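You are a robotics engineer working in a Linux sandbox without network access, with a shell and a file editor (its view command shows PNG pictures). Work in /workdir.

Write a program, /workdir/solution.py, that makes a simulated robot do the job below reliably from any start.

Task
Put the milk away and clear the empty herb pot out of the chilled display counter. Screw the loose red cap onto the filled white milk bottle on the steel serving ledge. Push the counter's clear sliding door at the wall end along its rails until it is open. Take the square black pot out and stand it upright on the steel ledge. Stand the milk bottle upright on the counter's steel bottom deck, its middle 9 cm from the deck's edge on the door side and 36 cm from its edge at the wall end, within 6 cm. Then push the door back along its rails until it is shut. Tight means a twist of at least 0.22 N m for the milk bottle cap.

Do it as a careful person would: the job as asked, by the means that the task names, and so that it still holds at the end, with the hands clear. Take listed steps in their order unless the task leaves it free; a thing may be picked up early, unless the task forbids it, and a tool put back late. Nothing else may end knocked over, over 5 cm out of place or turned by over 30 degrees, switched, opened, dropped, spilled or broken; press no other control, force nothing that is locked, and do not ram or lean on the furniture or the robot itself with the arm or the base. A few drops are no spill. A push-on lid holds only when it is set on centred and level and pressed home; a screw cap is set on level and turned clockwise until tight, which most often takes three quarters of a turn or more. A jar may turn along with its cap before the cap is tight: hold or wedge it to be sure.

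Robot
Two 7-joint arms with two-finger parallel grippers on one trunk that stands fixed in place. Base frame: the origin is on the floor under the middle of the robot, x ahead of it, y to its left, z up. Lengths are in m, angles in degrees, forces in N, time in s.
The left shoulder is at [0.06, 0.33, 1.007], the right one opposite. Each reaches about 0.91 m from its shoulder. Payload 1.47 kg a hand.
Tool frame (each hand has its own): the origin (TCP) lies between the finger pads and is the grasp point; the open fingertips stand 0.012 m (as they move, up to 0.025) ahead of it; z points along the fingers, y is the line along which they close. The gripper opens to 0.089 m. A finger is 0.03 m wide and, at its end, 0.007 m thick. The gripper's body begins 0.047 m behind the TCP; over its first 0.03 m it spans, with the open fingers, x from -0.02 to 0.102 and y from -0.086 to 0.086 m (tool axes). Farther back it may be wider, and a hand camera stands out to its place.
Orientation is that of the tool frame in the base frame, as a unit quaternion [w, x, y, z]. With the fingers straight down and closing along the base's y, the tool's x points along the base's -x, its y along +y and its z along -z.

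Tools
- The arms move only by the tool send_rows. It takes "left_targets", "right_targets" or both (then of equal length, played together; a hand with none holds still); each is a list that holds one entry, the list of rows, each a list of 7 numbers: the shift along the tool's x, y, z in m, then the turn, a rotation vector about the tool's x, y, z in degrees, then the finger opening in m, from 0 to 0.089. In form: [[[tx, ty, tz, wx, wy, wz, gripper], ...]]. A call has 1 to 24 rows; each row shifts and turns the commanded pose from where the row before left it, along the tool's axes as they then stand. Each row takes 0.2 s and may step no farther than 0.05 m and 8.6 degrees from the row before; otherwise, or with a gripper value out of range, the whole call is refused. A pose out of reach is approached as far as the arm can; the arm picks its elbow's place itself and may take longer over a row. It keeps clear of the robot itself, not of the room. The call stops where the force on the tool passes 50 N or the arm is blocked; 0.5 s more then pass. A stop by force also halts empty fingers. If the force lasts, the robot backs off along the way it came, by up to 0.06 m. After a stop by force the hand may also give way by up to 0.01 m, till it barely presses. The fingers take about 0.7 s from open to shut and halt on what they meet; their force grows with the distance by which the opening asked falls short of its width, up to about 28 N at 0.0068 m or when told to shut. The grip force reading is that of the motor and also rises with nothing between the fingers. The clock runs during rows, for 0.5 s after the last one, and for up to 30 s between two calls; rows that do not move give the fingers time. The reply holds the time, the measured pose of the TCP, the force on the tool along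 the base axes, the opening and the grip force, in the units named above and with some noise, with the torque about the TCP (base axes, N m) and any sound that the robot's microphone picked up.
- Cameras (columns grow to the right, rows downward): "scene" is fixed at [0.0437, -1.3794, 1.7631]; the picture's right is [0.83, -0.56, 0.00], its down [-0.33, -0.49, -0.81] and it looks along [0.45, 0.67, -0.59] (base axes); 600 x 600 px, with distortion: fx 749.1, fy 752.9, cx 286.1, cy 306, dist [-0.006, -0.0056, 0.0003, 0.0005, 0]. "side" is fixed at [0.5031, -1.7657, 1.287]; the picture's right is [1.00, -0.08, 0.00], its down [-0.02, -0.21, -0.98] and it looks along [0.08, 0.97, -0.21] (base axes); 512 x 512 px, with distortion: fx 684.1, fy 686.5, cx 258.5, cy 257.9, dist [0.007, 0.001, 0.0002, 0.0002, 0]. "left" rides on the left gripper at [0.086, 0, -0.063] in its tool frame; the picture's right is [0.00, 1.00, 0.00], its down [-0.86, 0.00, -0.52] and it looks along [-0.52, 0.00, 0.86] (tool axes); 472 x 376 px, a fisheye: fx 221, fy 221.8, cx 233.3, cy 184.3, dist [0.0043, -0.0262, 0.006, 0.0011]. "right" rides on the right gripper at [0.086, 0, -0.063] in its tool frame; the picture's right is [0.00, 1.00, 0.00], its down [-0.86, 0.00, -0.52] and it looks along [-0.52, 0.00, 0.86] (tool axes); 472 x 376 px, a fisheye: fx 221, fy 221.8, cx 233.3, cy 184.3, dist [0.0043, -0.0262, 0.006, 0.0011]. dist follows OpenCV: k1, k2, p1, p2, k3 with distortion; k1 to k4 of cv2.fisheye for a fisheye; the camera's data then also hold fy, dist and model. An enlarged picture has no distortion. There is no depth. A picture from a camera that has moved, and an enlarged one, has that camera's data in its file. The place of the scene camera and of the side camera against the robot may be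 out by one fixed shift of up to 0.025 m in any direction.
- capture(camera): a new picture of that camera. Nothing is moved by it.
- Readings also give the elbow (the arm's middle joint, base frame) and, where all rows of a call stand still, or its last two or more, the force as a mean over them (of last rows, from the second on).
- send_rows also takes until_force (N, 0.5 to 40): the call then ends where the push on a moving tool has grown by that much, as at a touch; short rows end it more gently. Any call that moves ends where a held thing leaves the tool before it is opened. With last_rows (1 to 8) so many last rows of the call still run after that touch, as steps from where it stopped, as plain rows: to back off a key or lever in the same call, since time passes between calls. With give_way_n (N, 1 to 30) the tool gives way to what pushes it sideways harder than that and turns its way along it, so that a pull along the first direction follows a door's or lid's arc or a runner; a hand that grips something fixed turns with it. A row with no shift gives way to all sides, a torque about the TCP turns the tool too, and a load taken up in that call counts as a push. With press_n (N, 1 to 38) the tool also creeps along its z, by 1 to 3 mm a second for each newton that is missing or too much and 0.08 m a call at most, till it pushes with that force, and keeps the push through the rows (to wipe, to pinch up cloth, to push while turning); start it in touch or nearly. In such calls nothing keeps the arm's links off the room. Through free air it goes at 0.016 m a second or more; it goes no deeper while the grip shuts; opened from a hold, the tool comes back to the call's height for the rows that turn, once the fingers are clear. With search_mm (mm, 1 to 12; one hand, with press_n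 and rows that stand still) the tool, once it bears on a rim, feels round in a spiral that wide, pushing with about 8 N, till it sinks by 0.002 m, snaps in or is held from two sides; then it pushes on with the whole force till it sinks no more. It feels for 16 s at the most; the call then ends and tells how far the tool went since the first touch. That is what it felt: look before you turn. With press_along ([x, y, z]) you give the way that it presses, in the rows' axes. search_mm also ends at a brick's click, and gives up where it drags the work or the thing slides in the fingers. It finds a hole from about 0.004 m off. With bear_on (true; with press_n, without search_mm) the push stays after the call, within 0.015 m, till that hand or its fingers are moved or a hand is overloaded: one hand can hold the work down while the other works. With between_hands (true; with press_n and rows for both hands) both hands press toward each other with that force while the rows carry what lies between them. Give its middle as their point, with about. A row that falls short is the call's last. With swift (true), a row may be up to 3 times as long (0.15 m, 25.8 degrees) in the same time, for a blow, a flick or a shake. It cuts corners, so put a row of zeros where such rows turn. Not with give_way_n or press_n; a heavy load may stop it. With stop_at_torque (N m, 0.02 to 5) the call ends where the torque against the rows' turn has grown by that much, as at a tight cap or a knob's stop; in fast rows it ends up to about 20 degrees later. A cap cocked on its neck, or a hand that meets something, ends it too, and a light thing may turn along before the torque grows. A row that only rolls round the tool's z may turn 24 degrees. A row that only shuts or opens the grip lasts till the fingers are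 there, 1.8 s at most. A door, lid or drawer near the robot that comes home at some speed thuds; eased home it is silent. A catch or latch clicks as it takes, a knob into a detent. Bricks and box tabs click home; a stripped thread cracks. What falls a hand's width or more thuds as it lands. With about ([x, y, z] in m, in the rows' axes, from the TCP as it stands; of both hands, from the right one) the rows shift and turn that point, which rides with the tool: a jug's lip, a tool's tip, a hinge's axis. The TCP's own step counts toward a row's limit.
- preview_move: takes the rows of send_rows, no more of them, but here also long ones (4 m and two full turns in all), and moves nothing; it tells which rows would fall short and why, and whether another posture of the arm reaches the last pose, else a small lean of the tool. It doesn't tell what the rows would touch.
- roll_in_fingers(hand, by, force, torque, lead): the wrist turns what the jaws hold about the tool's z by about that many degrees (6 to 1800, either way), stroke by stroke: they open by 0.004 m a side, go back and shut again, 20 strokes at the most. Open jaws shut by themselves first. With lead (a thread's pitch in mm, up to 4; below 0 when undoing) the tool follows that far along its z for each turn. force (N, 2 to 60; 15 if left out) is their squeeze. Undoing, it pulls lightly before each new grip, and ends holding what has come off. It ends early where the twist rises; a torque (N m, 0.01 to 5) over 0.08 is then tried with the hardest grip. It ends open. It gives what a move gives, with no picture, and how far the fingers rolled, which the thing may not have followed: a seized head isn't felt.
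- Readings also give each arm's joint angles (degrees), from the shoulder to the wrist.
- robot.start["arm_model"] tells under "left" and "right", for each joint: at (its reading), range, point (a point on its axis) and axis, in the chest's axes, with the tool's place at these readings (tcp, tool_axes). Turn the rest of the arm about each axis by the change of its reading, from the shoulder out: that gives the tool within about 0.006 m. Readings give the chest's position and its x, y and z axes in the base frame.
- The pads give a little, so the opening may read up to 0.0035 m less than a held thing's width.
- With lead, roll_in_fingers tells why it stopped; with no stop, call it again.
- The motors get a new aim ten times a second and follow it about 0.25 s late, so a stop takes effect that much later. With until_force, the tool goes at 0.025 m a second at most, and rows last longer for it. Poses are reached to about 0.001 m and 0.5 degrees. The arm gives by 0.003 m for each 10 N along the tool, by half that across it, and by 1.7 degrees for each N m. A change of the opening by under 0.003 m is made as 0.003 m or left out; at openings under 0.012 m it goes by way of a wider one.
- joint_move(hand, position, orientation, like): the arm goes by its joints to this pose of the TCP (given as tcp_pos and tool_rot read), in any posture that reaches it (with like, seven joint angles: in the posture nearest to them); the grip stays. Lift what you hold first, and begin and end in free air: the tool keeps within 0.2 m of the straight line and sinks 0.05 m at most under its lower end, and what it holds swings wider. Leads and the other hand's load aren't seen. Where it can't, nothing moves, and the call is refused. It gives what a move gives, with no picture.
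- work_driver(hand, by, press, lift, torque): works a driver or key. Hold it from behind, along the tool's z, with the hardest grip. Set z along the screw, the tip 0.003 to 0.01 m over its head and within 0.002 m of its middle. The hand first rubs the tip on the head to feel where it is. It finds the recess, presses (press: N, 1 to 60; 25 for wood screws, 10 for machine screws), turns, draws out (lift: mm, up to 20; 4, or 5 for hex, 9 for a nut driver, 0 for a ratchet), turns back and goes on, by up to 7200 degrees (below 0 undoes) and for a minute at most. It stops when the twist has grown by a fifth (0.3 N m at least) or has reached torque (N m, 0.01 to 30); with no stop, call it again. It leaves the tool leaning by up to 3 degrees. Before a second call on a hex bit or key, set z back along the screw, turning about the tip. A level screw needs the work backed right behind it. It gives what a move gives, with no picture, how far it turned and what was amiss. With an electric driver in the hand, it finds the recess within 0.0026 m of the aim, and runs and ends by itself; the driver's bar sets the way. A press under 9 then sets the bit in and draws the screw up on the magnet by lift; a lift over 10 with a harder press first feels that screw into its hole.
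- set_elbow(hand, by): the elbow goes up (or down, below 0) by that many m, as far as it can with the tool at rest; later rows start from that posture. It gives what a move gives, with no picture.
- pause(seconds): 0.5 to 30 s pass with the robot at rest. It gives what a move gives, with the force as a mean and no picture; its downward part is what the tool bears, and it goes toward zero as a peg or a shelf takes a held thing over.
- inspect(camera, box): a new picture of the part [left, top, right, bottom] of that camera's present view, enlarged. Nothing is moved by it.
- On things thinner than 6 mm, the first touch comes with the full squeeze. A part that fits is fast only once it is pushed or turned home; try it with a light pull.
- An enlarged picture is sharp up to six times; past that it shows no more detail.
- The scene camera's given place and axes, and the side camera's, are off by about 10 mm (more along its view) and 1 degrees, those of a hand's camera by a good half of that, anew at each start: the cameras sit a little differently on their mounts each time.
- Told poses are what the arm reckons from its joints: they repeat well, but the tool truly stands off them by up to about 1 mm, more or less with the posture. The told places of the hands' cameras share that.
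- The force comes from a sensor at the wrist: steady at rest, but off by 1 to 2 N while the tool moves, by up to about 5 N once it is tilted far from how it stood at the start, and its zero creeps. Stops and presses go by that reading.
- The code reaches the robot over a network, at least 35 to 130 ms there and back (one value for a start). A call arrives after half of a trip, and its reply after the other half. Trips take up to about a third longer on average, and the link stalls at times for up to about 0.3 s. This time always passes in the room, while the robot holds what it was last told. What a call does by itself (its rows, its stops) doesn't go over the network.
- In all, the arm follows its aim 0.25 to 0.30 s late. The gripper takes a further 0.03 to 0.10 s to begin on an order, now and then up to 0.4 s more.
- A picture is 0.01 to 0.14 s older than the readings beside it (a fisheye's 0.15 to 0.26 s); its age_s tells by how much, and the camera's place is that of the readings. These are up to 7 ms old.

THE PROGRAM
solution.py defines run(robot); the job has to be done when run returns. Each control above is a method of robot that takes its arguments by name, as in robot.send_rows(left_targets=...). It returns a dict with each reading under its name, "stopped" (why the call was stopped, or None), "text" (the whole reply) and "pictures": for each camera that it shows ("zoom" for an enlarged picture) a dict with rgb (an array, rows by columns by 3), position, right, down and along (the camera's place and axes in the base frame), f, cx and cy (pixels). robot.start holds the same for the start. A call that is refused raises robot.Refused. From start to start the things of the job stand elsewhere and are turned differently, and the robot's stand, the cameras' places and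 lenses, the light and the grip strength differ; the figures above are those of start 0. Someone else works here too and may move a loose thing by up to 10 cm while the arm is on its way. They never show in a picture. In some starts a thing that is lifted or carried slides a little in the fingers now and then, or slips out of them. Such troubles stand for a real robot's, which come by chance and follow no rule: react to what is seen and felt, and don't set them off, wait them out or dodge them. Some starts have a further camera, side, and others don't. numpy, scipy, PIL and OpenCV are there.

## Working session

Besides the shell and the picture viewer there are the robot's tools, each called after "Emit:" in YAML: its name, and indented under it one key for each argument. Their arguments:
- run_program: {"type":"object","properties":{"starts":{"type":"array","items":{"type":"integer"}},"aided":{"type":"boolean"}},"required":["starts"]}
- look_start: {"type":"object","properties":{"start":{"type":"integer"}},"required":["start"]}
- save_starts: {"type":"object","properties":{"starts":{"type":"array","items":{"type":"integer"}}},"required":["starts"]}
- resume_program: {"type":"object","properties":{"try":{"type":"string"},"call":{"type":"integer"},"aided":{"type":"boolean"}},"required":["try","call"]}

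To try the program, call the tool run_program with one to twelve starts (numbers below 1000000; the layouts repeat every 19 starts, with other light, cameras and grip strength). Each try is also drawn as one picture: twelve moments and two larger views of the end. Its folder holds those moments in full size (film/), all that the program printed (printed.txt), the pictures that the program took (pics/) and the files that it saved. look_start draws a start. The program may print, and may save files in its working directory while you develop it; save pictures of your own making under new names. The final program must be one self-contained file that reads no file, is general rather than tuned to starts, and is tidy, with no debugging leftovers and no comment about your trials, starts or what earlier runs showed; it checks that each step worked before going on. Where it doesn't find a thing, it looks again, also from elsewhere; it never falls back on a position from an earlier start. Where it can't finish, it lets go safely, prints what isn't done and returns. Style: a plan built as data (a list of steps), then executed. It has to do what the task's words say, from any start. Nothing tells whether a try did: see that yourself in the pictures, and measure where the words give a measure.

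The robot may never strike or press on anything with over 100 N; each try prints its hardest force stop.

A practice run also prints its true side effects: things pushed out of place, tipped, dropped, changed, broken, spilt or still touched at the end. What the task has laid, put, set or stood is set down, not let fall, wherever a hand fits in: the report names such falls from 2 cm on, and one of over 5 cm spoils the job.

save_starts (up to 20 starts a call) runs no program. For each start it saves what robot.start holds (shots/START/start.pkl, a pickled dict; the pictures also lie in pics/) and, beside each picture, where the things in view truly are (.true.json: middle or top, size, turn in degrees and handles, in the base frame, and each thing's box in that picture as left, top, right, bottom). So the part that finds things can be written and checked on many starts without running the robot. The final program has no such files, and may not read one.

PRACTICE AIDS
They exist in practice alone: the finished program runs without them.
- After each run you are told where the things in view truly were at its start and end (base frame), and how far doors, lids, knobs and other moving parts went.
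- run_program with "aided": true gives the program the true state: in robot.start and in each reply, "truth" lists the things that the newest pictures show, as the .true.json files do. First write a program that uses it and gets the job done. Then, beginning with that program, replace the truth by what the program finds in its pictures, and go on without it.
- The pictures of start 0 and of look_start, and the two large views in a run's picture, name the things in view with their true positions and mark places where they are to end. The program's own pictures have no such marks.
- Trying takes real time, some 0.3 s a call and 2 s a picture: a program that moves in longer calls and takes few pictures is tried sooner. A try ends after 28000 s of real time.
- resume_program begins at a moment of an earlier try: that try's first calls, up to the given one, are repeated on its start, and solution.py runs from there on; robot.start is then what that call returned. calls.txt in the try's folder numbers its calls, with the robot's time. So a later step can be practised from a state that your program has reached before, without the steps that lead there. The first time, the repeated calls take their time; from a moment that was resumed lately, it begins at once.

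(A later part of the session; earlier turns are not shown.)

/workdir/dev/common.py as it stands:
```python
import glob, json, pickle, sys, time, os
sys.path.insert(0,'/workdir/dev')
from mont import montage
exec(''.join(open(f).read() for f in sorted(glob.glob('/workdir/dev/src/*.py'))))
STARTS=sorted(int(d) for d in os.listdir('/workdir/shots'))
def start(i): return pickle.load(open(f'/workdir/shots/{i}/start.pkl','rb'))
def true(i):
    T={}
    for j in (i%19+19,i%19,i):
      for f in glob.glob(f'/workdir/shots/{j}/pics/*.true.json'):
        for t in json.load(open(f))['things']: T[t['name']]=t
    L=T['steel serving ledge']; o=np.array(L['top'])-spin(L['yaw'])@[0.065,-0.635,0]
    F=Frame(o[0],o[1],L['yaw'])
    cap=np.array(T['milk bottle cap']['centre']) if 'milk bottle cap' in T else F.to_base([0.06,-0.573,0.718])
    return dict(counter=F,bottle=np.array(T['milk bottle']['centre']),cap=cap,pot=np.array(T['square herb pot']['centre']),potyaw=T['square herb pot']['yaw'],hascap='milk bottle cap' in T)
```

```bash
cd /workdir; cat dev/src/g_body.py dev/src/h_routes.py
```

```text
# --------------------------------------------------------------------------- the robot

class Body:
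    """The robot's controls and its latest readings."""

    def __init__(self, robot):
        self.robot, self.readings = robot, dict(robot.start)
        chest = Pose(np.array(robot.start["chest position"]), np.array(robot.start["chest axes"]).T)
        self.arms = {hand: Arm(robot.start["arm_model"][hand], chest) for hand in HANDS}
        self.openings = {hand: WIDE_OPEN for hand in HANDS}
        self.mounts = {hand: np.zeros(6) for hand in HANDS}
        self.first_views = {hand: View(robot.start["pictures"][hand], hand) for hand in HANDS}
        self.lenses = {}
        for hand, view in self.first_views.items():
            tool = self.pose(hand)
            self.lenses[hand] = Pose((view.p - tool.p) @ tool.R, tool.R.T @ view.R)

    def call(self, control, **arguments):
        reply = getattr(self.robot, control)(**arguments)
        self.readings.update(reply)
        TRACE(self, control, arguments, reply)
        return reply

    def pose(self, hand):
        w, x, y, z = self.readings[hand + "_tool_rot"]
        return Pose(np.array(self.readings[hand + "_tcp_pos"]), Rotation.from_quat([x, y, z, w]).as_matrix())

    def posture(self, hand):
        return np.radians(self.readings[hand + "_joint angles"])

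    def width(self, hand):
        return self.readings[hand + "_width"]

    def force(self, hand):
        return np.array(self.readings[hand + "_ft_force"])

    def torque(self, hand):
        return np.array(self.readings[hand + "_ft_torque"])

    def send(self, hand, steps, **options):
        """Play steps (shift and turn) as rows; gives why they were stopped, or None."""
        rows = [[*map(float, step), float(self.openings[hand])] for step in steps]
        for calls_left in range(math.ceil(len(rows) / 24), 0, -1):
            count = math.ceil(len(rows) / calls_left)
            stopped = self.call("send_rows", **{hand + "_targets": [rows[:count]]}, **options)["stopped"]
            if stopped:
                return stopped
            rows = rows[count:]
        return None

    def follow(self, hand, poses, **options):
        poses = [self.pose(hand)] + poses
        return self.send(hand, [[*(b.p - a.p) @ a.R, *np.degrees(turn_vector(a.R.T @ b.R))]
                                for a, b in zip(poses, poses[1:])], **options)

    def glide(self, hand, keys, pace=0.035):
        """Move through the poses in straight lines, easing in and out at each."""
        for key in keys:
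            distance, angle = apart(self.pose(hand), key)
            count = 2 + int(math.pi / 2 * max(distance / pace, angle / 8))
            shares = (1 - np.cos(np.linspace(0, np.pi, count + 1)[1:])) / 2
            stopped = self.follow(hand, between(self.pose(hand), key, shares))
            if stopped:
                return stopped
        return None

    def creep(self, hand, key, force, pace=0.005):
        """Move slowly to the pose; gives whether a touch ended the move."""
        distance, angle = apart(self.pose(hand), key)
        count = 1 + int(max(distance / pace, angle / 3))
        return bool(self.follow(hand, between(self.pose(hand), key, np.arange(1, count + 1) / count),
                                until_force=force))

    def grip(self, hand, opening):
        """Drive the fingers to an opening; gives the opening that they reach."""
        self.openings[hand] = opening
        self.send(hand, np.zeros((3, 6)))
        return self.width(hand)

    def hop(self, hand, posture):
        """Go by the joints to the posture; gives whether the arm came near it."""
        tool = self.arms[hand].forward(posture[None])[0]
        x, y, z, w = Rotation.from_matrix(tool.R[0]).as_quat().tolist()
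        try:
            reply = self.call("joint_move", hand=hand, position=tool.p[0].tolist(), orientation=[w, x, y, z],
                              like=np.degrees(posture).tolist())
        except self.robot.Refused as refusal:
            LOG("refused", refusal)
            return False
        if reply["stopped"]:
            raise Trouble(f"the {hand} arm met something on its way")
        return np.abs(self.posture(hand) - posture).max() < 0.5

    def picture(self, hand):
        return View(self.call("capture", camera=hand)["pictures"][hand], hand).mounted(self.mounts[hand])

    def view_at(self, hand, tool):
        """The hand's camera as it would stand with the tool at this pose."""
        lens, view = self.lenses[hand], copy.copy(self.first_views[hand])
        view.told = Pose(tool.p + tool.R @ lens.p, tool.R @ lens.R)
        return view.mounted(self.mounts[hand])

    def zoom(self, hand, points):
        """An enlarged picture of the points, or None where the camera does not face them."""
        view = self.view_at(hand, self.pose(hand))
        pixels = view.project(points)
        if view.shows(pixels).mean() < 0.6:
            return None
        low, high = pixels.min(0), pixels.max(0)
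        size = int(np.clip((high - low).max() * 1.2 + 36, 80, view.size.min()))
        left, top = np.clip((low + high - size) / 2, 0, view.size - size).astype(int).tolist()
        reply = self.call("inspect", camera=hand, box=[left, top, left + size, top + size])
        return View(reply["pictures"]["zoom"], hand).mounted(self.mounts[hand])
# --------------------------------------------------------------------------- grasps and paths

HOVER = 0.007
CAP_GRIP, CAP_CARRIED = 0.0255, LEDGE_TOP + BOTTLE_HEIGHT + 0.07
GRIP_WIDTHS = {"cap": (0.036, 0.046), "bottle": (0.072, 0.081), "pot": (0.05, 0.081)}


def heading_of(direction):
    return math.degrees(math.atan2(direction[1], direction[0]))


def wrapped(angle, period=360):
    return (angle + period / 2) % period - period / 2


def approaches(hands, grasp, opening, cost, near):
    """Routes that come down from behind to a pose near the grasp and go in along the fingers."""
    before = backed(grasp, near)
    return [Route(hand, [shifted(backed(before, back), rise * UP), before, grasp], opening, cost + extra)
            for hand in hands for back, rise, extra in ((0.09, 0.05, 0.0), (0.03, 0.13, 0.2))]


def cap_grasps(cap, counter):
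    return [route for heading in range(0, 360, 20) for route in approaches(
        HANDS, Pose(cap.foot + CAP_GRIP * UP, aim(counter.yaw + heading, 90)), 0.066, 0.0, 0.045)]


def bottle_grasps(bottle, counter, hands=HANDS, height=0.12):
    return [route for heading in range(-90, 91, 10) for pitch in (4, 10) for route in approaches(
        hands, Pose(bottle.foot + height * UP, aim(counter.yaw + heading, pitch)), WIDE_OPEN, 0.0, 0.075)]


def pot_grasps(pot, counter):
    """Grasps across two faces of the pot or, less gladly, across two corners."""
    routes = []
    for heading in pot.yaw + np.arange(0, 360, 7.5):
        askew = abs(wrapped(heading - pot.yaw, 90))
        if abs(wrapped(heading - counter.yaw)) < 75 and not 20 < askew < 35:
            for pitch, depth in ((2, 0.042), (4, 0.03), (12, 0.03), (22, 0.022), (35, 0.018), (50, 0.016)):
                grasp = Pose(pot.foot + (POT_HEIGHT - depth) * UP, aim(heading, pitch, pitch < 45))
                routes += approaches(HANDS, grasp, WIDE_OPEN, min(askew / 20, 1.2) + pitch / 100, 0.07)
    return routes


def paths_along_ledge(counter, thing):
    """Paths of the thing's foot, with their costs, to other places on the ledge."""
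    x, y, _ = counter.to_local(thing.foot)
    low = LEDGE_TOP + HOVER
    return [(counter.to_base([(x, y, low), (LEDGE_MIDDLE, place, low), (LEDGE_MIDDLE, place, LEDGE_TOP)]),
             2 * abs(place - y)) for place in np.arange(-0.1, -0.9, -0.04)]


def paths_out(counter, pot, bottle):
    """Paths from the deck over the rail to places on the ledge that leave the milk's way free."""
    (x, y, _), bottle_y = counter.to_local(pot.foot), counter.to_local(bottle.foot)[1]
    inside, outside = min(x, RAIL_BACK + 0.055), LEDGE_DEPTH - 0.055
    deck, over, ledge = DECK_TOP + HOVER, RAIL_TOP + 0.016, LEDGE_TOP + HOVER
    paths = []
    for gate in (-0.12, -0.2, -0.28, -0.37, -0.46):
        for place in (-0.1, -0.17, -0.64, -0.72):
            crowded = max(0.0, 0.3 - min(abs(place - bottle_y), abs(place - MILK_GOAL[1])))
            feet = [(x, y, deck), (inside, gate, deck), (inside, gate, over), (outside, gate, over),
                    (outside - 0.01, gate, ledge), (LEDGE_MIDDLE, place, ledge), (LEDGE_MIDDLE, place, LEDGE_TOP)]
            paths.append((counter.to_base(feet), abs(gate - y) + abs(place - gate) + 12 * crowded))
    return paths


def paths_in(counter, bottle):
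    """Paths over the rail and low over the deck to the milk's place."""
    x, y, z = counter.to_local(bottle.foot)
    inside, outside = RAIL_BACK + 0.06, LEDGE_DEPTH - 0.055
    deck, over, ledge = DECK_TOP + HOVER, RAIL_TOP + 0.016, LEDGE_TOP + HOVER
    end = [(*MILK_GOAL, deck), (*MILK_GOAL, DECK_TOP)]
    if z < LEDGE_TOP - 0.01:
        return [(counter.to_base([(x, y, deck)] + end), 0.0)]
    return [(counter.to_base([(x, y, ledge), (outside, gate, ledge), (outside, gate, over), (inside, gate, over),
                              (inside + 0.01, gate, deck)] + end), abs(gate - y) + abs(gate - MILK_GOAL[1]))
            for gate in (-0.3, -0.36, -0.405, -0.44)]


def path_gaps(thing, feet, solids):
    """How near the thing comes to the solids at each point along a path of its foot."""
    rods = ([(0.03 * UP, 0.12 * UP, 0.036)] if thing.kind is POT
            else [(0.02 * UP, 0.158 * UP, BOTTLE_RADIUS), (0.16 * UP, 0.212 * UP, CAP_RADIUS)])
    centres, radii = beads(rods)
    places = np.vstack([np.linspace(a, b, 20) for a, b in zip([thing.foot, *feet], feet)])
    return (gaps(places[:, None] + centres, solids) - radii).min(1)


def carries(hand, arm, pose, posture, thing, paths, cost=0.0):
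    """Routes for a hand that holds the thing: along each path, turning on the way, and back off it."""
    routes = []
    for feet, path_cost in paths:
        walked = np.cumsum(np.linalg.norm(np.diff([thing.foot, *feet], axis=0)[:, :2], axis=1))
        straight = wrapped(heading_of(feet[-1] - arm.shoulder) - heading_of(pose.R[:, 2]))
        for swing in (0.0, straight, straight - 20, straight + 20, straight - 45, straight + 45):
            turns = [spin(swing * share) for share in walked / max(walked[-1], 0.01)]
            keys = [Pose(foot + R @ (pose.p - thing.foot), R @ pose.R) for foot, R in zip(feet, turns)]
            before = backed(keys[-1], 0.075)
            for back, rise, extra in ((0.08, 0.05, 0.0), (0.02, 0.13, 0.2)):
                routes.append(Route(hand, [pose, *keys, before, shifted(backed(before, back), rise * UP)], WIDE_OPEN,
                                    cost + path_cost + extra + abs(swing) / 150, posture,
                                    Thing(thing.kind, feet[-1], thing.yaw + swing)))
    return routes


def door_pushes(room, arms, goal):
    """Routes that take the handle loosely between the fingers and push it to the goal or part of the way."""
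    def at_handle(arm, door, pitch, most):
        swing = np.clip(wrapped(heading_of(room.handle(door) - arm.shoulder) - room.counter.yaw), -most, most)
        R = room.counter.R @ turn(math.radians(swing) * DOOR_UP) @ aim(0, pitch)
        return backed(Pose(room.handle(door) + 0.012 * room.counter.R @ DOOR_UP, R), 0.009)

    stops = [goal] + [stop for stop in DOOR_TRAVEL * np.array([0.35, 0.5, 0.65])
                      if abs(goal - stop) < abs(goal - room.door) - 0.07]
    routes = []
    for hand, stop, pitch, most in itertools.product(HANDS, stops, (30, 38, 46), (0, 12, 24)):
        first, middle, last = (at_handle(arms[hand], door, pitch, most)
                               for door in (room.door, (room.door + stop) / 2, stop))
        cost = most / 60 + abs(pitch - 34) / 40 + (stop != goal) * (3 + 3 * abs(stop - DOOR_TRAVEL / 2))
        routes.append(Route(hand, [backed(first, 0.075), first, middle, last, backed(last, 0.075)],
                            0.034, cost, note=stop))
    return routes


def viewpoints(body, hand, points, headings, distance):
    """Poses in which the hand's camera looks down at the points, for each (heading, cost)."""
    lens, routes = body.lenses[hand], []
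    gaze = lens.R @ unit([0.0, -0.2, 1.0])
    for (heading, cost), farther, (pitch, camera_up) in itertools.product(
            headings, (0.0, 0.07), ((90, False), (72, False), (58, False), (40, True), (24, True))):
        R = aim(heading, pitch, camera_up)
        pose = Pose(points.mean(0) - R @ (lens.p + (distance + farther) * gaze), R)
        view = body.view_at(hand, pose)
        hidden = 1 - view.shows(view.project(points)).mean()
        routes.append(Route(hand, [pose], WIDE_OPEN, cost + 5 * farther + 4 * hidden, note=heading))
    return routes
```

```bash
cd /workdir; cat dev/src/i_job.py dev/src/j_steps.py
```

```text
# --------------------------------------------------------------------------- looking, reaching and carrying

ATTEMPTS = 4

# name: the thing in a hand; way: the poses that the hand has passed since it took hold.
Hold = namedtuple("Hold", "name way")


class Job:
    """What the robot knows of the room, and the motions that the steps are made of."""

    def __init__(self, robot):
        self.body = Body(robot)
        self.room, self.rests, self.holds, self.sightings = None, {}, {}, []

    # ---- planning and free moves

    def solids(self, hand, without=(), other_rests=False):
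        """What a hand must keep clear of; an idle other arm may be taken to have gone to rest."""
        other = OTHER[hand]
        posture = self.body.posture(other)
        if other_rests and other not in self.holds:
            posture = self.rests.get(other, posture)
        without = [*without, *(hold.name for holder, hold in self.holds.items() if holder == hand)]
        return (self.room.solids(without) + [PLATFORM]
                + arm_solids(self.body.arms[other], posture, self.body.openings[other]))

    def choose(self, routes, without=(), extra_cost=None):
        """The routes that can be driven, best first, each in its best posture."""
        def sort(route):
            return route.hand, route.opening, len(route.keys)

        choices, best = [], {}
        for (hand, _, _), group in itertools.groupby(sorted(routes, key=sort), sort):
            choices += rehearse(self.body.arms[hand], self.body.posture(hand), list(group),
                                self.solids(hand, without, other_rests=True))
        if extra_cost:
            choices = [choice._replace(cost=choice.cost + extra_cost(choice)) for choice in choices]
        for choice in sorted(choices, key=lambda c: c.cost):
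            best.setdefault(id(choice.route), choice)
        return list(best.values())

    def travel(self, hand, goal):
        """Take an empty hand through free air to a posture."""
        arm, hop = self.body.arms[hand], 0.75
        for _ in range(ATTEMPTS):
            start = self.body.posture(hand)
            if np.linalg.norm((goal - start) * JOINT_WEIGHTS) < 0.02:
                return
            way = next(filter(None, (way_through_air(arm, start, goal, self.body.openings[hand], self.solids(hand), margin)
                                     for margin in (0.05, 0.035, 0.02))), None)
            if way is None:
                break
            hops = [posture for a, b in zip([start] + way, way) for posture in np.linspace(
                a, b, 2 + int(np.linalg.norm((b - a) * JOINT_WEIGHTS) / hop))[1:]]
            if all(self.body.hop(hand, posture) for posture in hops):
                return
            hop *= 0.6
        raise Trouble(f"the {hand} arm does not get to its place")

    def rest(self, hand):
        if hand not in self.holds and np.abs(self.body.posture(hand) - self.rests[hand]).max() > 0.35:
            self.travel(hand, self.rests[hand])

    def begin(self, choice):
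        """Bring a hand to the first key of its route, with the other one out of the way."""
        hand = choice.route.hand
        self.rest(OTHER[hand])
        self.travel(hand, choice.trail[0])
        if abs(self.body.openings[hand] - choice.route.opening) > 0.003:
            self.body.grip(hand, choice.route.opening)
        self.body.glide(hand, choice.route.keys[:1])

    # ---- looking

    def view_from(self, hands, points, headings, distance):
        """Aim a hand's camera at the points; gives the route taken, or None where no hand gets there."""
        choices = self.choose([route for hand in hands
                               for route in viewpoints(self.body, hand, points, headings, distance)])
        if not choices:
            return None
        self.begin(choices[0])
        return choices[0].route

    def sight(self, hand, guess, reach):
        """The thing as measured in an enlarged picture of where it should be, or None."""
        view = self.body.zoom(hand, vertices(guess))
        if view is None:
            return None
        if guess.kind is POT:
            thing, share = measure_pot(view, guess, 1.5 * reach)
        else:
            shallow = unit(view.p - vertices(guess).mean(0))[2] < 0.4
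            thing, edges, share = measure_red(view, guess, reach, shallow)
        LOG("sight", hand, guess.kind.name, round(share, 2), np.round(self.room.counter.to_local(thing.foot), 4), round(thing.yaw), CHECK(thing))
        if share < guess.kind.share or abs(thing.foot[2] - guess.foot[2]) > 0.008:
            return None
        thing = thing._replace(foot=at_height(thing.foot, guess.foot[2]))
        if guess.kind is not POT:
            self.sightings.append((view, thing, edges))
        return thing

    def look(self, hand, kind):
        """Look for a thing from where the hand is, first at its last place; notes and gives it, or None."""
        thing = self.room.things.get(kind.name)
        thing = thing and self.sight(hand, thing._replace(kind=kind), 0.012)
        if thing is None:
            view = self.body.picture(hand)
            guesses = sorted((found for feet in self.room.floors(kind) for found in spot(view, kind, feet)),
                             key=lambda found: -found[0])
            thing = next(filter(None, (self.sight(hand, guess, 0.018) for _, guess in guesses[:3])), None)
        if thing:
            self.room.things[kind.name] = thing
        return thing

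    def find(self, kind, hands=()):
        """Look for a thing with these hands where they are, then from one viewpoint after another."""
        for hand in hands:
            if self.look(hand, kind):
                return self.room.things[kind.name]
        free = [hand for hand in HANDS if hand not in self.holds]
        for foot, heading in self.room.lookouts(kind):
            headings = [(self.room.counter.yaw + heading + aside, abs(aside) / 40) for aside in (0, -20, 20, -45, 45)]
            route = self.view_from(free, vertices(Thing(kind, foot, 0.0)), headings, 0.36 if kind is POT else 0.3)
            if route and self.look(route.hand, kind):
                return self.room.things[kind.name]
        raise Trouble(f"the {kind.name} is not to be seen standing anywhere")

    # ---- taking hold

    def reach(self, choice, name, eye):
        """Bring the open fingers round the thing, looking at it before each stretch."""
        hand, planned = choice.route.hand, self.room.things[name]
        self.begin(choice)
        passed = []
        for key in choice.route.keys[1:3]:
            thing = self.look(eye, planned.kind)
            if thing is None or np.linalg.norm(thing.foot - planned.foot) > 0.012 or (
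                    thing.kind is POT and abs(wrapped(thing.yaw - planned.yaw, 90)) > 15):
                return passed, False
            passed.insert(0, self.body.pose(hand))
            if self.body.creep(hand, shifted(key, thing.foot - planned.foot), 4.5):
                return passed, False
        return passed, True

    def pick(self, name, plan, eye=None):
        """Take hold of a thing by the route that plan() gives; returns the hand and its way back."""
        for _ in range(ATTEMPTS + 2):
            choice = plan()
            LOG("pick", name, choice.route.hand, "heading", round(wrapped(heading_of(choice.route.keys[2].R[:, 2]) - self.room.counter.yaw)), "dip", round(math.degrees(math.asin(np.clip(-choice.route.keys[2].R[2, 2], -1, 1)))), "clearance", round(choice.clearance, 3), "cost", round(choice.cost, 2), np.degrees(choice.trail[[0, -1]]).round().tolist())
            hand, before = choice.route.hand, self.room.things[name]
            way_back, there = self.reach(choice, name, eye or hand)
            if there:
                self.body.grip(hand, 0.0)
                if self.grips(hand, name):
                    self.holds[hand] = Hold(name, [self.body.pose(hand)])
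                    return hand, way_back
                self.body.grip(hand, choice.route.opening)
            self.body.glide(hand, way_back)
            if there or way_back or self.room.things[name] is before:
                self.find(before.kind, [eye or hand])
        raise Trouble(f"the {name} cannot be gripped")

    def grips(self, hand, name):
        low, high = GRIP_WIDTHS[name]
        return low < self.body.width(hand) < high

    def release(self, hand, way_back, opening=WIDE_OPEN):
        self.body.grip(hand, opening)
        self.holds.pop(hand, None)
        self.body.glide(hand, way_back)

    # ---- carrying

    def bear(self, hand, keys, pace=0.022):
        """Move what the hand holds through the poses; gives whether it is still held, unhindered."""
        for key in keys:
            if self.body.glide(hand, [key], pace) or not self.grips(hand, self.holds[hand].name):
                return False
            self.holds[hand].way.append(key)
        return True

    def set_down(self, hand, key):
        """Lower the held thing until its support is felt."""
        for _ in range(ATTEMPTS):
            before = self.body.force(hand)[2]
            touched = self.body.creep(hand, shifted(key, -0.006 * UP), 4.0, pace=0.002)
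            if not touched or self.body.force(hand)[2] - before > 1.5 or self.body.pose(hand).p[2] < key.p[2] + 0.003:
                return

    def clear_paths(self, thing, paths, without=()):
        """The paths on which the thing itself touches nothing, dearer where it comes close."""
        solids = self.room.solids([thing.kind.name, "supports", *without])
        measured = [(feet, cost, path_gaps(thing, feet, solids)) for feet, cost in paths]
        return [(feet, cost + 4 * np.mean(np.maximum(0, 1 - gap / AMPLE)))
                for feet, cost, gap in measured if gap.min() > min(0.012, gap[0] - 0.003, gap[-1] - 0.008)]

    def plan_transfer(self, name, grasps, paths, without=()):
        """The best pair of a route to the thing and a route on with it, or None."""
        thing, ignored = self.room.things[name], [name, *without]
        paths = self.clear_paths(thing, paths(thing), without)
        picks = self.choose(grasps(thing, self.room.counter), ignored)
        for first in range(0, min(len(picks), 24), 4):
            pairs = []
            for pick in picks[first:first + 4]:
                hand = pick.route.hand
                pairs += [(pick, carry) for carry in self.choose(carries(
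                    hand, self.body.arms[hand], pick.route.keys[-1], pick.trail[-1], thing, paths, pick.cost), ignored)[:1]]
            if pairs:
                return min(pairs, key=lambda pair: pair[1].cost)
        return None

    def make_room(self, choices):
        """Move the bottle along the ledge, out of the way of these routes."""
        solids = [solid for choice in choices for posture in choice.trail[::2]
                  for solid in arm_solids(self.body.arms[choice.route.hand], posture, choice.route.opening)]

        def paths(bottle):
            return [(feet, cost) for feet, cost in paths_along_ledge(self.room.counter, bottle)
                    if path_gaps(bottle, feet[-1:], solids)[-1] > 0.045]

        self.transfer("bottle", bottle_grasps, paths)

    def with_room(self, name, plan):
        """plan(without) gives routes in a row; the bottle is moved first where it hinders them much."""
        choices = plan(())
        if name != "bottle" and (not choices or min(choice.clearance for choice in choices) < 0.025):
            freer = plan(("bottle",))
            if freer and (not choices or freer[-1].cost < choices[-1].cost - 1.0):
                LOG("make room", choices and choices[-1].cost, freer[-1].cost)
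                self.make_room(freer)
                choices = plan(())
        if not choices:
            raise Trouble(f"there is no way to get at the {name}")
        return choices[0]

    def transfer(self, name, grasps, paths):
        """Pick a thing up, stand it at the end of one of its paths and look at it there."""
        hand, way_back = self.pick(name, lambda: self.with_room(
            name, lambda without: self.plan_transfer(name, grasps, paths, without)))
        thing = self.room.things[name]
        choices = self.choose(carries(hand, self.body.arms[hand], self.body.pose(hand), self.body.posture(hand),
                                      thing, self.clear_paths(thing, paths(thing))))
        if not choices:
            self.release(hand, way_back)
            return thing
        _, *way, placed, before, away = choices[0].route.keys
        LOG("carry", name, "to", np.round(self.room.counter.to_local(choices[0].route.note.foot), 3), "clearance", round(choices[0].clearance, 3), "cost", round(choices[0].cost, 2), np.degrees(choices[0].trail[-1]).round().tolist())
        if self.bear(hand, way):
            self.set_down(hand, placed)
            self.release(hand, [before, away])
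            self.room.things[name] = choices[0].route.note
        else:
            self.let_go(hand)
        return self.find(thing.kind, [hand])

    def let_go(self, hand):
        """Take what the hand still holds back to where it stood, open the fingers and draw back."""
        hold = self.holds[hand]
        if self.grips(hand, hold.name) and len(hold.way) > 1:
            self.bear(hand, hold.way[:0:-1])
            if self.grips(hand, hold.name):
                self.set_down(hand, hold.way[0])
        here = self.body.pose(hand)
        self.release(hand, [backed(here, 0.075), shifted(backed(here, 0.1), 0.05 * UP)])


# --------------------------------------------------------------------------- the steps

TIGHT_TWIST = 0.38
SEATED_CAP_FOOT = 0.2217
HANDLE_PLAY = 0.022


def locate_counter(job):
    """Find the counter roughly, and a resting place for each arm beside it."""
    body = job.body
    views = list(body.first_views.values())
    counter, score = find_counter(views)
    for rise, swing in ((0.06, 25), (0.0, -50)):
        if score > 0.6:
            break
        for hand in HANDS:
            here = body.pose(hand)
            body.glide(hand, [Pose(here.p + rise * UP, spin(swing) @ here.R)])
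            views.append(body.picture(hand))
        counter, score = find_counter(views)
    LOG("counter", counter.origin.round(4), round(counter.yaw, 2), round(score, 2))
    if score < 0.4:
        raise Trouble("the counter is not to be seen")
    job.room = Room(counter)
    for hand, side in zip(HANDS, (1, -1)):
        places = [body.arms[hand].shoulder + [ahead, side * out, 0.12]
                  for ahead, out in ((0.25, 0.08), (0.22, 0.0), (0.15, 0.2))]
        choices = job.choose([Route(hand, [Pose(place, aim(0, 90, False))], WIDE_OPEN, 0.3 * rank)
                              for rank, place in enumerate(places)])
        if not choices:
            raise Trouble(f"the {hand} arm has no place to rest")
        job.rests[hand] = choices[0].trail[0]


def survey(job):
    """See the cap and the bottle from several sides, to learn how the hand cameras sit."""
    body, room = job.body, job.room
    views = list(body.first_views.values())
    for kind in (CAP, OPEN_BOTTLE):
        job.find(kind, HANDS)
    for hand in HANDS:
        used = []
        for share in (0.5, 0.9, 0.1):
            cap, collar = vertices(room.things["cap"]), vertices(room.things["bottle"])
            points = np.vstack([cap] * round(20 - 20 * share) + [collar] * round(30 * share))
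            headings = [(heading, sum(3 * max(0.0, 1 - abs(wrapped(heading - other)) / 60) for other in used))
                        for heading in room.counter.yaw + np.arange(-120, 121, 15)]
            route = job.view_from([hand], points, headings, 0.33)
            if route:
                used.append(route.note)
                views.append(body.picture(hand))
                for kind in (CAP, OPEN_BOTTLE):
                    job.look(hand, kind)
    body.mounts, things = calibrate(job.sightings, body.mounts)
    LOG("mounts", {h: (np.round(m[:3] * 1000, 1).tolist(), np.degrees(m[3:]).round(2).tolist()) for h, m in body.mounts.items()}, [CHECK(t) for t in things.values()])
    room.things.update(things)
    room.counter, score = refine_counter([view.mounted(body.mounts[view.hand]) for view in views],
                                         room.counter, (0.012, 0.006, 0.003))
    LOG("counter", room.counter.origin.round(4), round(room.counter.yaw, 2), round(score, 2))
    if score < 0.4:
        raise Trouble("the counter's edges do not show well enough")


def roll_room(arm, posture):
    """How far the wrist can still turn the tool clockwise, and the other way."""
    tool, _, axes = arm.forward(posture[None])
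    up, down = math.degrees(arm.high[6] - posture[6]), math.degrees(posture[6] - arm.low[6])
    return (up, down) if axes[0, 6] @ tool.R[0, :, 2] > 0 else (down, up)


def fetch_cap(job):
    """Pick the cap up from above and hold it over the bottle; gives the hand."""
    room = job.room

    def over_bottle(pose):
        return [Pose(at_height(place, CAP_CARRIED), pose.R) for place in (pose.p, room.things["bottle"].foot)]

    def plan(without):
        routes = [route._replace(keys=route.keys + ([] if without else over_bottle(route.keys[-1])))
                  for route in cap_grasps(room.things["cap"], room.counter)]
        return job.choose(routes, ["cap", *without], lambda choice: max(0.0, 300 - roll_room(
            job.body.arms[choice.route.hand], choice.trail[-1])[0]) / 400)[:1]

    for _ in range(ATTEMPTS):
        hand, _ = job.pick("cap", lambda: job.with_room("cap", plan))
        if job.bear(hand, over_bottle(job.body.pose(hand)), 0.03):
            return hand
        job.let_go(hand)
        job.find(CAP, [hand])
    raise Trouble("the cap does not stay in the fingers")


def held_cap(job, hand):
    """Where the foot of the held cap lies, seen from the TCP, or None."""
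    tool = job.body.pose(hand)
    guess = Thing(CAP, tool.p - CAP_GRIP * UP, 0.0)
    cap, _, share = measure_red(job.body.zoom(hand, vertices(guess)), guess, 0.006, True)
    LOG("held cap", round(share, 2), np.round((cap.foot - tool.p) @ tool.R * 1000, 1))
    return cap.foot - tool.p if share > 0.6 else None


def seat_cap(job, hand):
    """Set the held cap on the neck; gives the height of the TCP at which it will be tight, or None."""
    body = job.body
    over = body.pose(hand)
    for search in ({}, {"search_mm": 4}):
        bottle = job.look(hand, OPEN_BOTTLE)
        offset = held_cap(job, hand)
        if bottle is None or offset is None:
            return None
        foot = bottle.foot - offset
        body.glide(hand, [Pose(foot + (BOTTLE_HEIGHT + 0.004) * UP, over.R)], 0.015)
        body.send(hand, np.zeros((10, 6)), press_n=7, **search)
        LOG("seat", np.round((body.pose(hand).p - foot) * 1000, 1))
        if body.pose(hand).p[2] - foot[2] < SEATED_CAP_FOOT + 0.003:
            return foot[2] + TIGHT_CAP_FOOT
        body.glide(hand, [over])
    return None


def turn_cap(job, hand, untwisted):
    """Turn the seated cap clockwise, in as many strokes as it takes; gives the twist and the angle."""
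    body, turned = job.body, 0.0

    def roll(angle, step, **options):
        count = math.ceil(abs(angle) / step)
        return body.send(hand, [[0, 0, 0, 0, 0, angle / count]] * count, **options)

    for _ in range(30):
        twist = body.torque(hand)[2] - untwisted
        ahead, behind = roll_room(body.arms[hand], body.posture(hand))
        if twist > TIGHT_TWIST or turned > 900 or not job.grips(hand, "cap"):
            break
        if ahead < 12:
            body.grip(hand, 0.054)
            roll(-min(behind - 10, 200), 16)
            body.grip(hand, 0.0)
            continue
        angle, step = (min(ahead - 4, 12), 2) if twist > 0.15 else (min(ahead - 4, 96), 4)
        roll(angle, step, press_n=6, stop_at_torque=max(0.08, TIGHT_TWIST - twist - 0.04))
        turned += angle
    return body.torque(hand)[2] - untwisted, turned


def screw_cap(job):
    """One hand holds the bottle while the other sets the cap on and turns it tight."""
    body, room = job.body, job.room
    hand = fetch_cap(job)

    def plan():
        grasps = bottle_grasps(room.things["bottle"], room.counter, [OTHER[hand]], 0.085)
        choices = job.choose(grasps, ["bottle", "cap"])
        if not choices:
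            raise Trouble("there is no way to hold the bottle")
        return choices[0]

    holder, way_back = job.pick("bottle", plan, eye=hand)
    over = Pose(at_height(room.things["bottle"].foot, CAP_CARRIED), body.pose(hand).R)
    body.glide(hand, [over])
    untwisted = body.torque(hand)[2]
    tight_height = seat_cap(job, hand)
    if tight_height is None:
        raise Trouble("the cap does not go onto the neck")
    twist, turned = turn_cap(job, hand, untwisted)
    proud = body.pose(hand).p[2] - tight_height
    LOG("turned", turned, "twist", round(twist, 2), "proud", round(proud * 1000, 1))
    if twist < TIGHT_TWIST or proud > 0.003:
        raise Trouble("the cap does not come down tight")
    job.release(hand, [Pose(over.p, body.pose(hand).R)], 0.066)
    del room.things["cap"]
    job.release(holder, way_back)
    job.find(CAPPED_BOTTLE, [hand, holder])


def push_door(job, goal):
    """Push the door by its handle until its end stop is felt, changing hands where one falls short."""
    body, room = job.body, job.room
    for _ in range(ATTEMPTS):
        choices = job.choose(door_pushes(room, body.arms, goal), ["door", "handle"])
        if not choices:
            raise Trouble("no hand reaches the door's handle")
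        route = choices[0].route
        LOG("door", route.hand, route.note, "clearance", round(choices[0].clearance, 3), "cost", round(choices[0].cost, 2))
        hand, (entry, first, middle, last, _) = route.hand, route.keys
        job.begin(choices[0])
        if body.creep(hand, first, 7) or abs(body.grip(hand, 0.0) - HANDLE_THICKNESS) > 0.006:
            job.release(hand, [entry], route.opening)
            raise Trouble("the door's handle is not where it should be")
        body.grip(hand, HANDLE_PLAY)
        onward = unit(last.p - first.p)
        play = (HANDLE_PLAY - HANDLE_THICKNESS) / 2
        at_end = route.note == goal
        stopped = body.glide(hand, [middle, shifted(last, (-0.025 if at_end else play) * onward)], 0.025)
        if at_end and not stopped:
            stopped = body.creep(hand, shifted(last, 0.03 * onward), 9, pace=0.003)
        short = (last.p - body.pose(hand).p) @ onward + play
        LOG("door short", round(short * 1000, 1), stopped)
        room.door = route.note - np.sign(goal - room.door) * short
        centred = shifted(body.pose(hand), -play * onward)
        body.glide(hand, [centred])
        job.release(hand, [backed(centred, 0.075)], route.opening)
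        if at_end and stopped and abs(short) < 0.02:
            return
    raise Trouble("the door does not reach its end stop")


def take_pot_out(job):
    room = job.room
    pot = job.find(POT)
    for _ in range(ATTEMPTS):
        if room.on_ledge(pot):
            return
        pot = job.transfer("pot", pot_grasps, lambda thing: paths_out(room.counter, thing, room.things["bottle"]))
    raise Trouble("the pot does not stand on the ledge")


def put_milk_in(job):
    room = job.room
    for _ in range(ATTEMPTS):
        bottle = job.transfer("bottle", bottle_grasps, lambda thing: paths_in(room.counter, thing))
        off = room.counter.to_local(bottle.foot)[:2] - MILK_GOAL
        if not room.on_ledge(bottle) and np.linalg.norm(off) < 0.035 and off[0] > -0.014:
            return
    raise Trouble("the bottle does not stand at its place")


def clear_hands(job):
    for hand in HANDS:
        job.rest(hand)


# --------------------------------------------------------------------------- the plan

Step = namedtuple("Step", "what action arguments", defaults=((),))

PLAN = [
    Step("find the counter", locate_counter),
    Step("find the cap and the bottle", survey),
    Step("screw the cap onto the milk bottle", screw_cap),
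    Step("push the door open", push_door, (DOOR_TRAVEL,)),
    Step("stand the herb pot on the ledge", take_pot_out),
    Step("stand the milk on the deck", put_milk_in),
    Step("push the door shut", push_door, (0.0,)),
    Step("take the hands clear", clear_hands),
]


def run(robot):
    job = Job(robot)
    for number, step in enumerate(PLAN):
        try:
            step.action(job, *step.arguments)
        except (Trouble, robot.Refused) as trouble:
            print(f"Stopped: {trouble}.")
            print("Not done:", "; ".join(left.what for left in PLAN[number:]))
            for hand in list(job.holds):
                job.let_go(hand)
            return
        print("Done:", step.what)
```

```bash
cd /workdir; cat dev/fake.py; cat dev/build.py dev/ed.py
```

```text
"""Kinematic stand-in for testing the planner: python fake.py first last [random]"""
from common import *
import common, sys
G=common.__dict__
class Refused(Exception): pass
class FakeRobot:
    Refused=Refused
    def __init__(s,i): s.start=start(i%19)
class FakeBody(Body):
    def __init__(s,robot):
        s.q=None; Body.__init__(s,robot); s.q={h:np.radians(robot.start[h+'_joint angles']) for h in HANDS}; s.w={h:0.089 for h in HANDS}
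        s.hops=0; s.least=1; s.tw=0; s.W=robot.W; s.job=None; s.hold={}
    def pose(s,h):
        if s.q is None: return Body.pose(s,h)
        t=s.arms[h].forward(s.q[h][None])[0]; return Pose(t.p[0],t.R[0])
    def posture(s,h): return s.q[h].copy()
    def width(s,h): return s.w[h]
    def force(s,h): return np.zeros(3)
    def torque(s,h): return np.array([0,0,s.tw])
    def hop(s,h,q): s.q[h]=q.copy(); s.hops+=1; return True
    def picture(s,h): return None
    def send(s,h,steps,**o):
        t=s.pose(h)
        for st in steps:
            t=Pose(t.p+t.R@st[:3],t.R@turn(np.radians(st[3:])))
            q,ok=s.arms[h].solve(Pose(t.p[None],t.R[None]),s.q[h][None],8)
            if not ok[0]: s.W['short']=s.W.get('short',0)+1
            s.q[h]=q[0]
            if s.hold.get(h,(None,))[0]=='door' and 'until_force' in o:
                d=HANDLE_SHUT[1]-s.W['counter'].to_local(t.p+0.009*t.R[:,2])[1]
                if d>0.5455 or d<-0.0055: return 'stop'
        if h in s.hold and s.hold[h][0]!='door':
            n,off,R0,yaw=s.hold[h]; t=s.pose(h); M=t.R@R0.T
            s.W[n]=s.W[n]._replace(foot=at_height(t.p+M@off,s.W[n].foot[2]),yaw=yaw+heading_of(M[:,0]))
        return None
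    def grip(s,h,op):
        s.openings[h]=op; s.w[h]=op; t=s.pose(h)
        if op==0:
            for n,w,hh in (('cap',.041,.0255),('bottle',.077,.1),('pot',.06,.12)):
                if n in s.W and np.linalg.norm((t.p-s.W[n].foot)[:2])<0.01 and abs(t.p[2]-s.W[n].foot[2]-hh)<0.04:
                    s.w[h]=w; s.hold[h]=(n,s.W[n].foot-t.p,t.R,s.W[n].yaw); return w
            s.w[h]=0.011; s.hold[h]=('door',)
        elif op>0.03 and h in s.hold:
            n=s.hold.pop(h)[0]
            if n in('bottle','pot'):
                X=s.W['counter'].to_local(s.W[n].foot)[0]
                s.W[n]=s.W[n]._replace(foot=at_height(s.W[n].foot,LEDGE_TOP if X<0.15 else DECK_TOP))
        return s.w[h]
def look(self,hand,kind):
    t=self.body.W[kind.name]._replace(kind=kind); v=self.body.view_at(hand,self.body.pose(hand))
    vis=v.shows(v.project(vertices(t))).mean()
    if vis<0.6 or np.linalg.norm(v.p-t.foot)>0.7:
        LOG('NOT SEEN',kind.name,hand,round(vis,2)); self.body.W['unseen']=self.body.W.get('unseen',[])+[kind.name]; return None
    self.room.things[kind.name]=t; return t
Job.look=look
G['Body']=FakeBody
def one(i,rand):
    T=true(i%19); F=T['counter']; r=FakeRobot(i)
    W=r.W=dict(counter=F,cap=Thing(CAP,at_height(T['cap'],LEDGE_TOP),0),bottle=Thing(OPEN_BOTTLE,at_height(T['bottle'],LEDGE_TOP),0),pot=Thing(POT,at_height(T['pot'],DECK_TOP),T['potyaw']))
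    if rand:
        g=np.random.default_rng(i)
        W['pot']=Thing(POT,F.to_base([g.uniform(.25,.40),g.uniform(-.47,-.068),DECK_TOP]),g.uniform(0,360))
        while True:
            b=np.array([g.uniform(.035,.095),g.uniform(-.56,-.27),LEDGE_TOP]); c=np.array([g.uniform(.03,.1),g.uniform(-.67,-.48),LEDGE_TOP])
            if np.linalg.norm(b-c)>0.075: break
        W['bottle']=Thing(OPEN_BOTTLE,F.to_base(b),0); W['cap']=Thing(CAP,F.to_base(c),0)
    desc=' '.join(f"{n}{np.round(F.to_local(W[n].foot)[:2],2)}" for n in('cap','bottle','pot'))+f" yaw {wrapped(W['pot'].yaw-F.yaw,90):.0f} sh {np.round(F.to_local([0.06,0.33,0])[:2],2)}"
    G['find_counter']=lambda v:(F,1.0); G['refine_counter']=lambda v,f,g:(F,1.0); G['calibrate']=lambda s,m:(m,{})
    FakeBody.picture=lambda s,h:s.first_views[h]
    def seat(job,hand):
        job.body.glide(hand,[shifted(job.body.pose(hand),-0.055*UP)]); return job.body.pose(hand).p[2]
    G['seat_cap']=seat
    def turn_(job,hand,u): job.body.send(hand,[[0,0,0,0,0,8]]*int(min(290,roll_room(job.body.arms[hand],job.body.posture(hand))[0]-10)/8)); return 0.5,0
    G['turn_cap']=turn_
    logs=[]; G['LOG']=lambda *a:logs.append(' '.join(map(str,a))); globals()['LOG']=G['LOG']
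    job=Job(r); t=time.time(); res='ok'
    for st in PLAN:
        try: st.action(job,*st.arguments)
        except Trouble as e: res=f'FAIL {st.what}: {e}'; break
    print(i,res,desc,f"hops {job.body.hops} short {W.get('short',0)} unseen {W.get('unseen')} {time.time()-t:.0f}s",flush=True)
    if res!='ok' or 'v' in sys.argv: print('\n'.join('      '+l[:200] for l in logs if not l.startswith(('counter','mounts','turned','door short'))))
for i in (range(int(sys.argv[1]),int(sys.argv[2])) if ',' not in sys.argv[1] else map(int,filter(None,sys.argv[1].split(',')))): one(i,'random' in sys.argv)
import glob, sys, re
final = len(sys.argv) > 1 and sys.argv[1] == 'final'
files = [f for f in sorted(glob.glob('/workdir/dev/src/*.py')) if not (final and f.endswith('a_log.py'))]
text = '\n\n\n'.join(open(f).read().strip('\n') for f in files) + '\n'
if final:
    text = ''.join(l for l in text.splitlines(True) if not re.match(r'\s*(LOG|TRACE)\(', l))
    text = text.replace(' as refusal:', ':')
open('/workdir/solution.py', 'w').write(text)
print(len(text.splitlines()), 'lines')
D='/workdir/dev/src/'
def sub(p, a, b, n=1):
    p=D+p; s=open(p).read(); assert a in s, (p, a); open(p,'w').write(s.replace(a,b) if n==0 else s.replace(a,b,n))
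def cut(p, a, b, new):
    p=D+p; s=open(p).read(); i=s.index(a); j=s.index(b,i) if b else len(s); open(p,'w').write(s[:i]+new+s[j:])
```

View /workdir/start0/pics/000_scene.png

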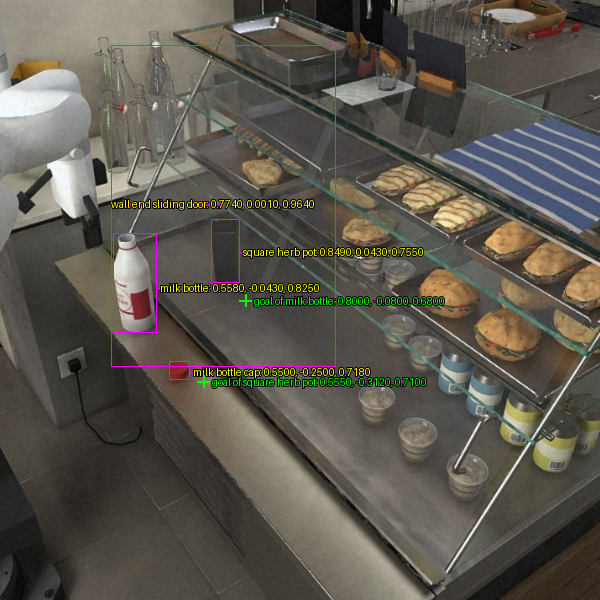

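```bash
cd /workdir; python dev/build.py
```

```text
1545 lines
```

Emit:
run_program:
  starts: [0]
  aided: true

```text
start 0: the program ran to its end; ended at 159 s after 97 calls; force stops 0; side effects: milk was dropped, not set down; picture: runs/007_start0/film.png
truly, at the start (base frame, m): milk bottle middle [0.558, -0.043, 0.825], turned -79.0 degrees; wall end sliding door middle [0.774, 0.001, 0.964], slid to 0.0 (shut 0.0, open 0.54); square herb pot middle [0.849, 0.043, 0.755], turned -123.0 degrees; steel serving ledge top [0.555, -0.312, 0.71], turned 0.0 degrees; display counter deck top [0.93, -0.312, 0.68], turned 0.0 degrees; milk bottle cap middle [0.55, -0.25, 0.718], turned 0.0 degrees
truly, at the end (base frame, m): milk bottle middle [0.556, -0.047, 0.825], turned -97.0 degrees; wall end sliding door middle [0.774, 0.001, 0.964], slid to 0.0 (shut 0.0, open 0.54); square herb pot middle [0.849, 0.043, 0.755], turned -123.0 degrees; steel serving ledge top [0.555, -0.312, 0.71], turned 0.0 degrees; display counter deck top [0.93, -0.312, 0.68], turned 0.0 degrees; milk bottle cap middle [0.556, -0.047, 0.937], turned -177.0 degrees; small flatbread sandwich middle [0.953, 0.023, 0.954]
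truly, parts that move: wall end sliding door slides from 0 (shut) to 540 (open) mm: 0 at the start, 0 to 0 on the way, 0 at the end; aisle end sliding door slides from 0 (shut) to 540 (open) mm: 0 at the start, 0 to 0 on the way, 0 at the end
en; stand the herb pot on the ledge; stand the milk on the deck; push the door shut; take the hands clear
     140.3 r send_ n23  p[0.5553, -0.0456, 0.9903] F[0.9, 0.8, -32.6] T[0.38, -0.08, -0.05] w0.0418 q[47, 21, -22, 88, 8, 74, -115] 
     142.6 r send_ n16  p[0.552, -0.1171, 1.018] F[1.2, 2.5, -12.1] T[0.08, -0.01, -0.06] w0.0428 q[43, 12, -23, 95, 6, 74, -122] stopped in row 8 (left hand): the held thing left the tool; the commanded pose is now the measured one
     144.4 r send_ n23 {'until_force': 4.0} p[0.551, -0.1173, 1.0188] F[1.0, 2.1, -12.2] T[0.02, -0.01, -0.03] w0.0425 q[42, 12, -22, 95, 7, 74, -122] stopped in row 5 (right hand): the force on the tool changed by as much as was asked; the commanded pose now lies on the row's line, as far along as the tool got
     145.9 r send_ n23 {'until_force': 4.0} p[0.551, -0.1166, 1.021] F[0.9, 1.9, -12.4] T[-0.01, 0.01, -0.03] w0.0425 q[43, 12, -22, 95, 6, 74, -122] stopped in row 4 (right hand): the force on the tool changed by as much as was asked; the commanded pose now lies on the row's line, as far along as the tool got
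     147.4 r send_ n24 {'until_force': 4.0} p[0.551, -0.116, 1.0224] F[0.9, 1.3, -12.8] T[0.04, 0.09, -0.02] w0.0425 q[42, 12, -22, 94, 6, 75, -121] stopped in row 4 (right hand): the force on the tool changed by as much as was asked; the commanded pose now lies on the row's line, as far along as the tool got
     149.0 r send_ n24 {'until_force': 4.0} p[0.5509, -0.1156, 1.0234] F[1.4, 1.5, -13.7] T[0.01, 0.08, -0.03] w0.0425 q[42, 12, -22, 94, 6, 75, -122] stopped in row 5 (right hand): the force on the tool changed by as much as was asked; the commanded pose now lies on the row's line, as far along as the tool got
     151.1 r send_ n3  p[0.5513, -0.1155, 1.0237] F[0.5, 0.1, 0.3] T[-0.02, 0.06, 0.0] w0.0886 q[42, 12, -22, 94, 6, 75, -121] 
     152.8 r send_ n5  p[0.5514, -0.1164, 1.0932] F[0.1, 0.0, -0.1] T[-0.01, 0.02, 0.0] w0.0886 q[41, 12, -21, 82, 6, 86, -121] 
     154.4 r send_ n5  p[0.5515, -0.1182, 1.1735] F[0.8, 0.1, -0.3] T[-0.01, 0.11, 0.0] w0.0886 q[37, 19, -20, 59, 8, 103, -122] 
     155.9 l send_ n3  p[0.5561, -0.0677, 0.8175] F[0.0, 1.8, 2.2] T[0.0, -0.02, 0.03] w0.0889 q[51, 48, -34, 112, 126, 86, -147] 
     157.5 l send_ n5  p[0.5447, 0.0044, 0.8276] F[-0.2, -0.5, 0.4] T[0.06, 0.0, 0.01] w0.0889 q[48, 44, -38, 120, 119, 93, -150] 
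     159.0 l send_ n4  p[0.5426, 0.0297, 0.882] F[-0.3, -0.1, 0.0] T[0.02, 0.0, 0.02] w0.0889 q[49, 35, -42, 124, 113, 92, -147]
```

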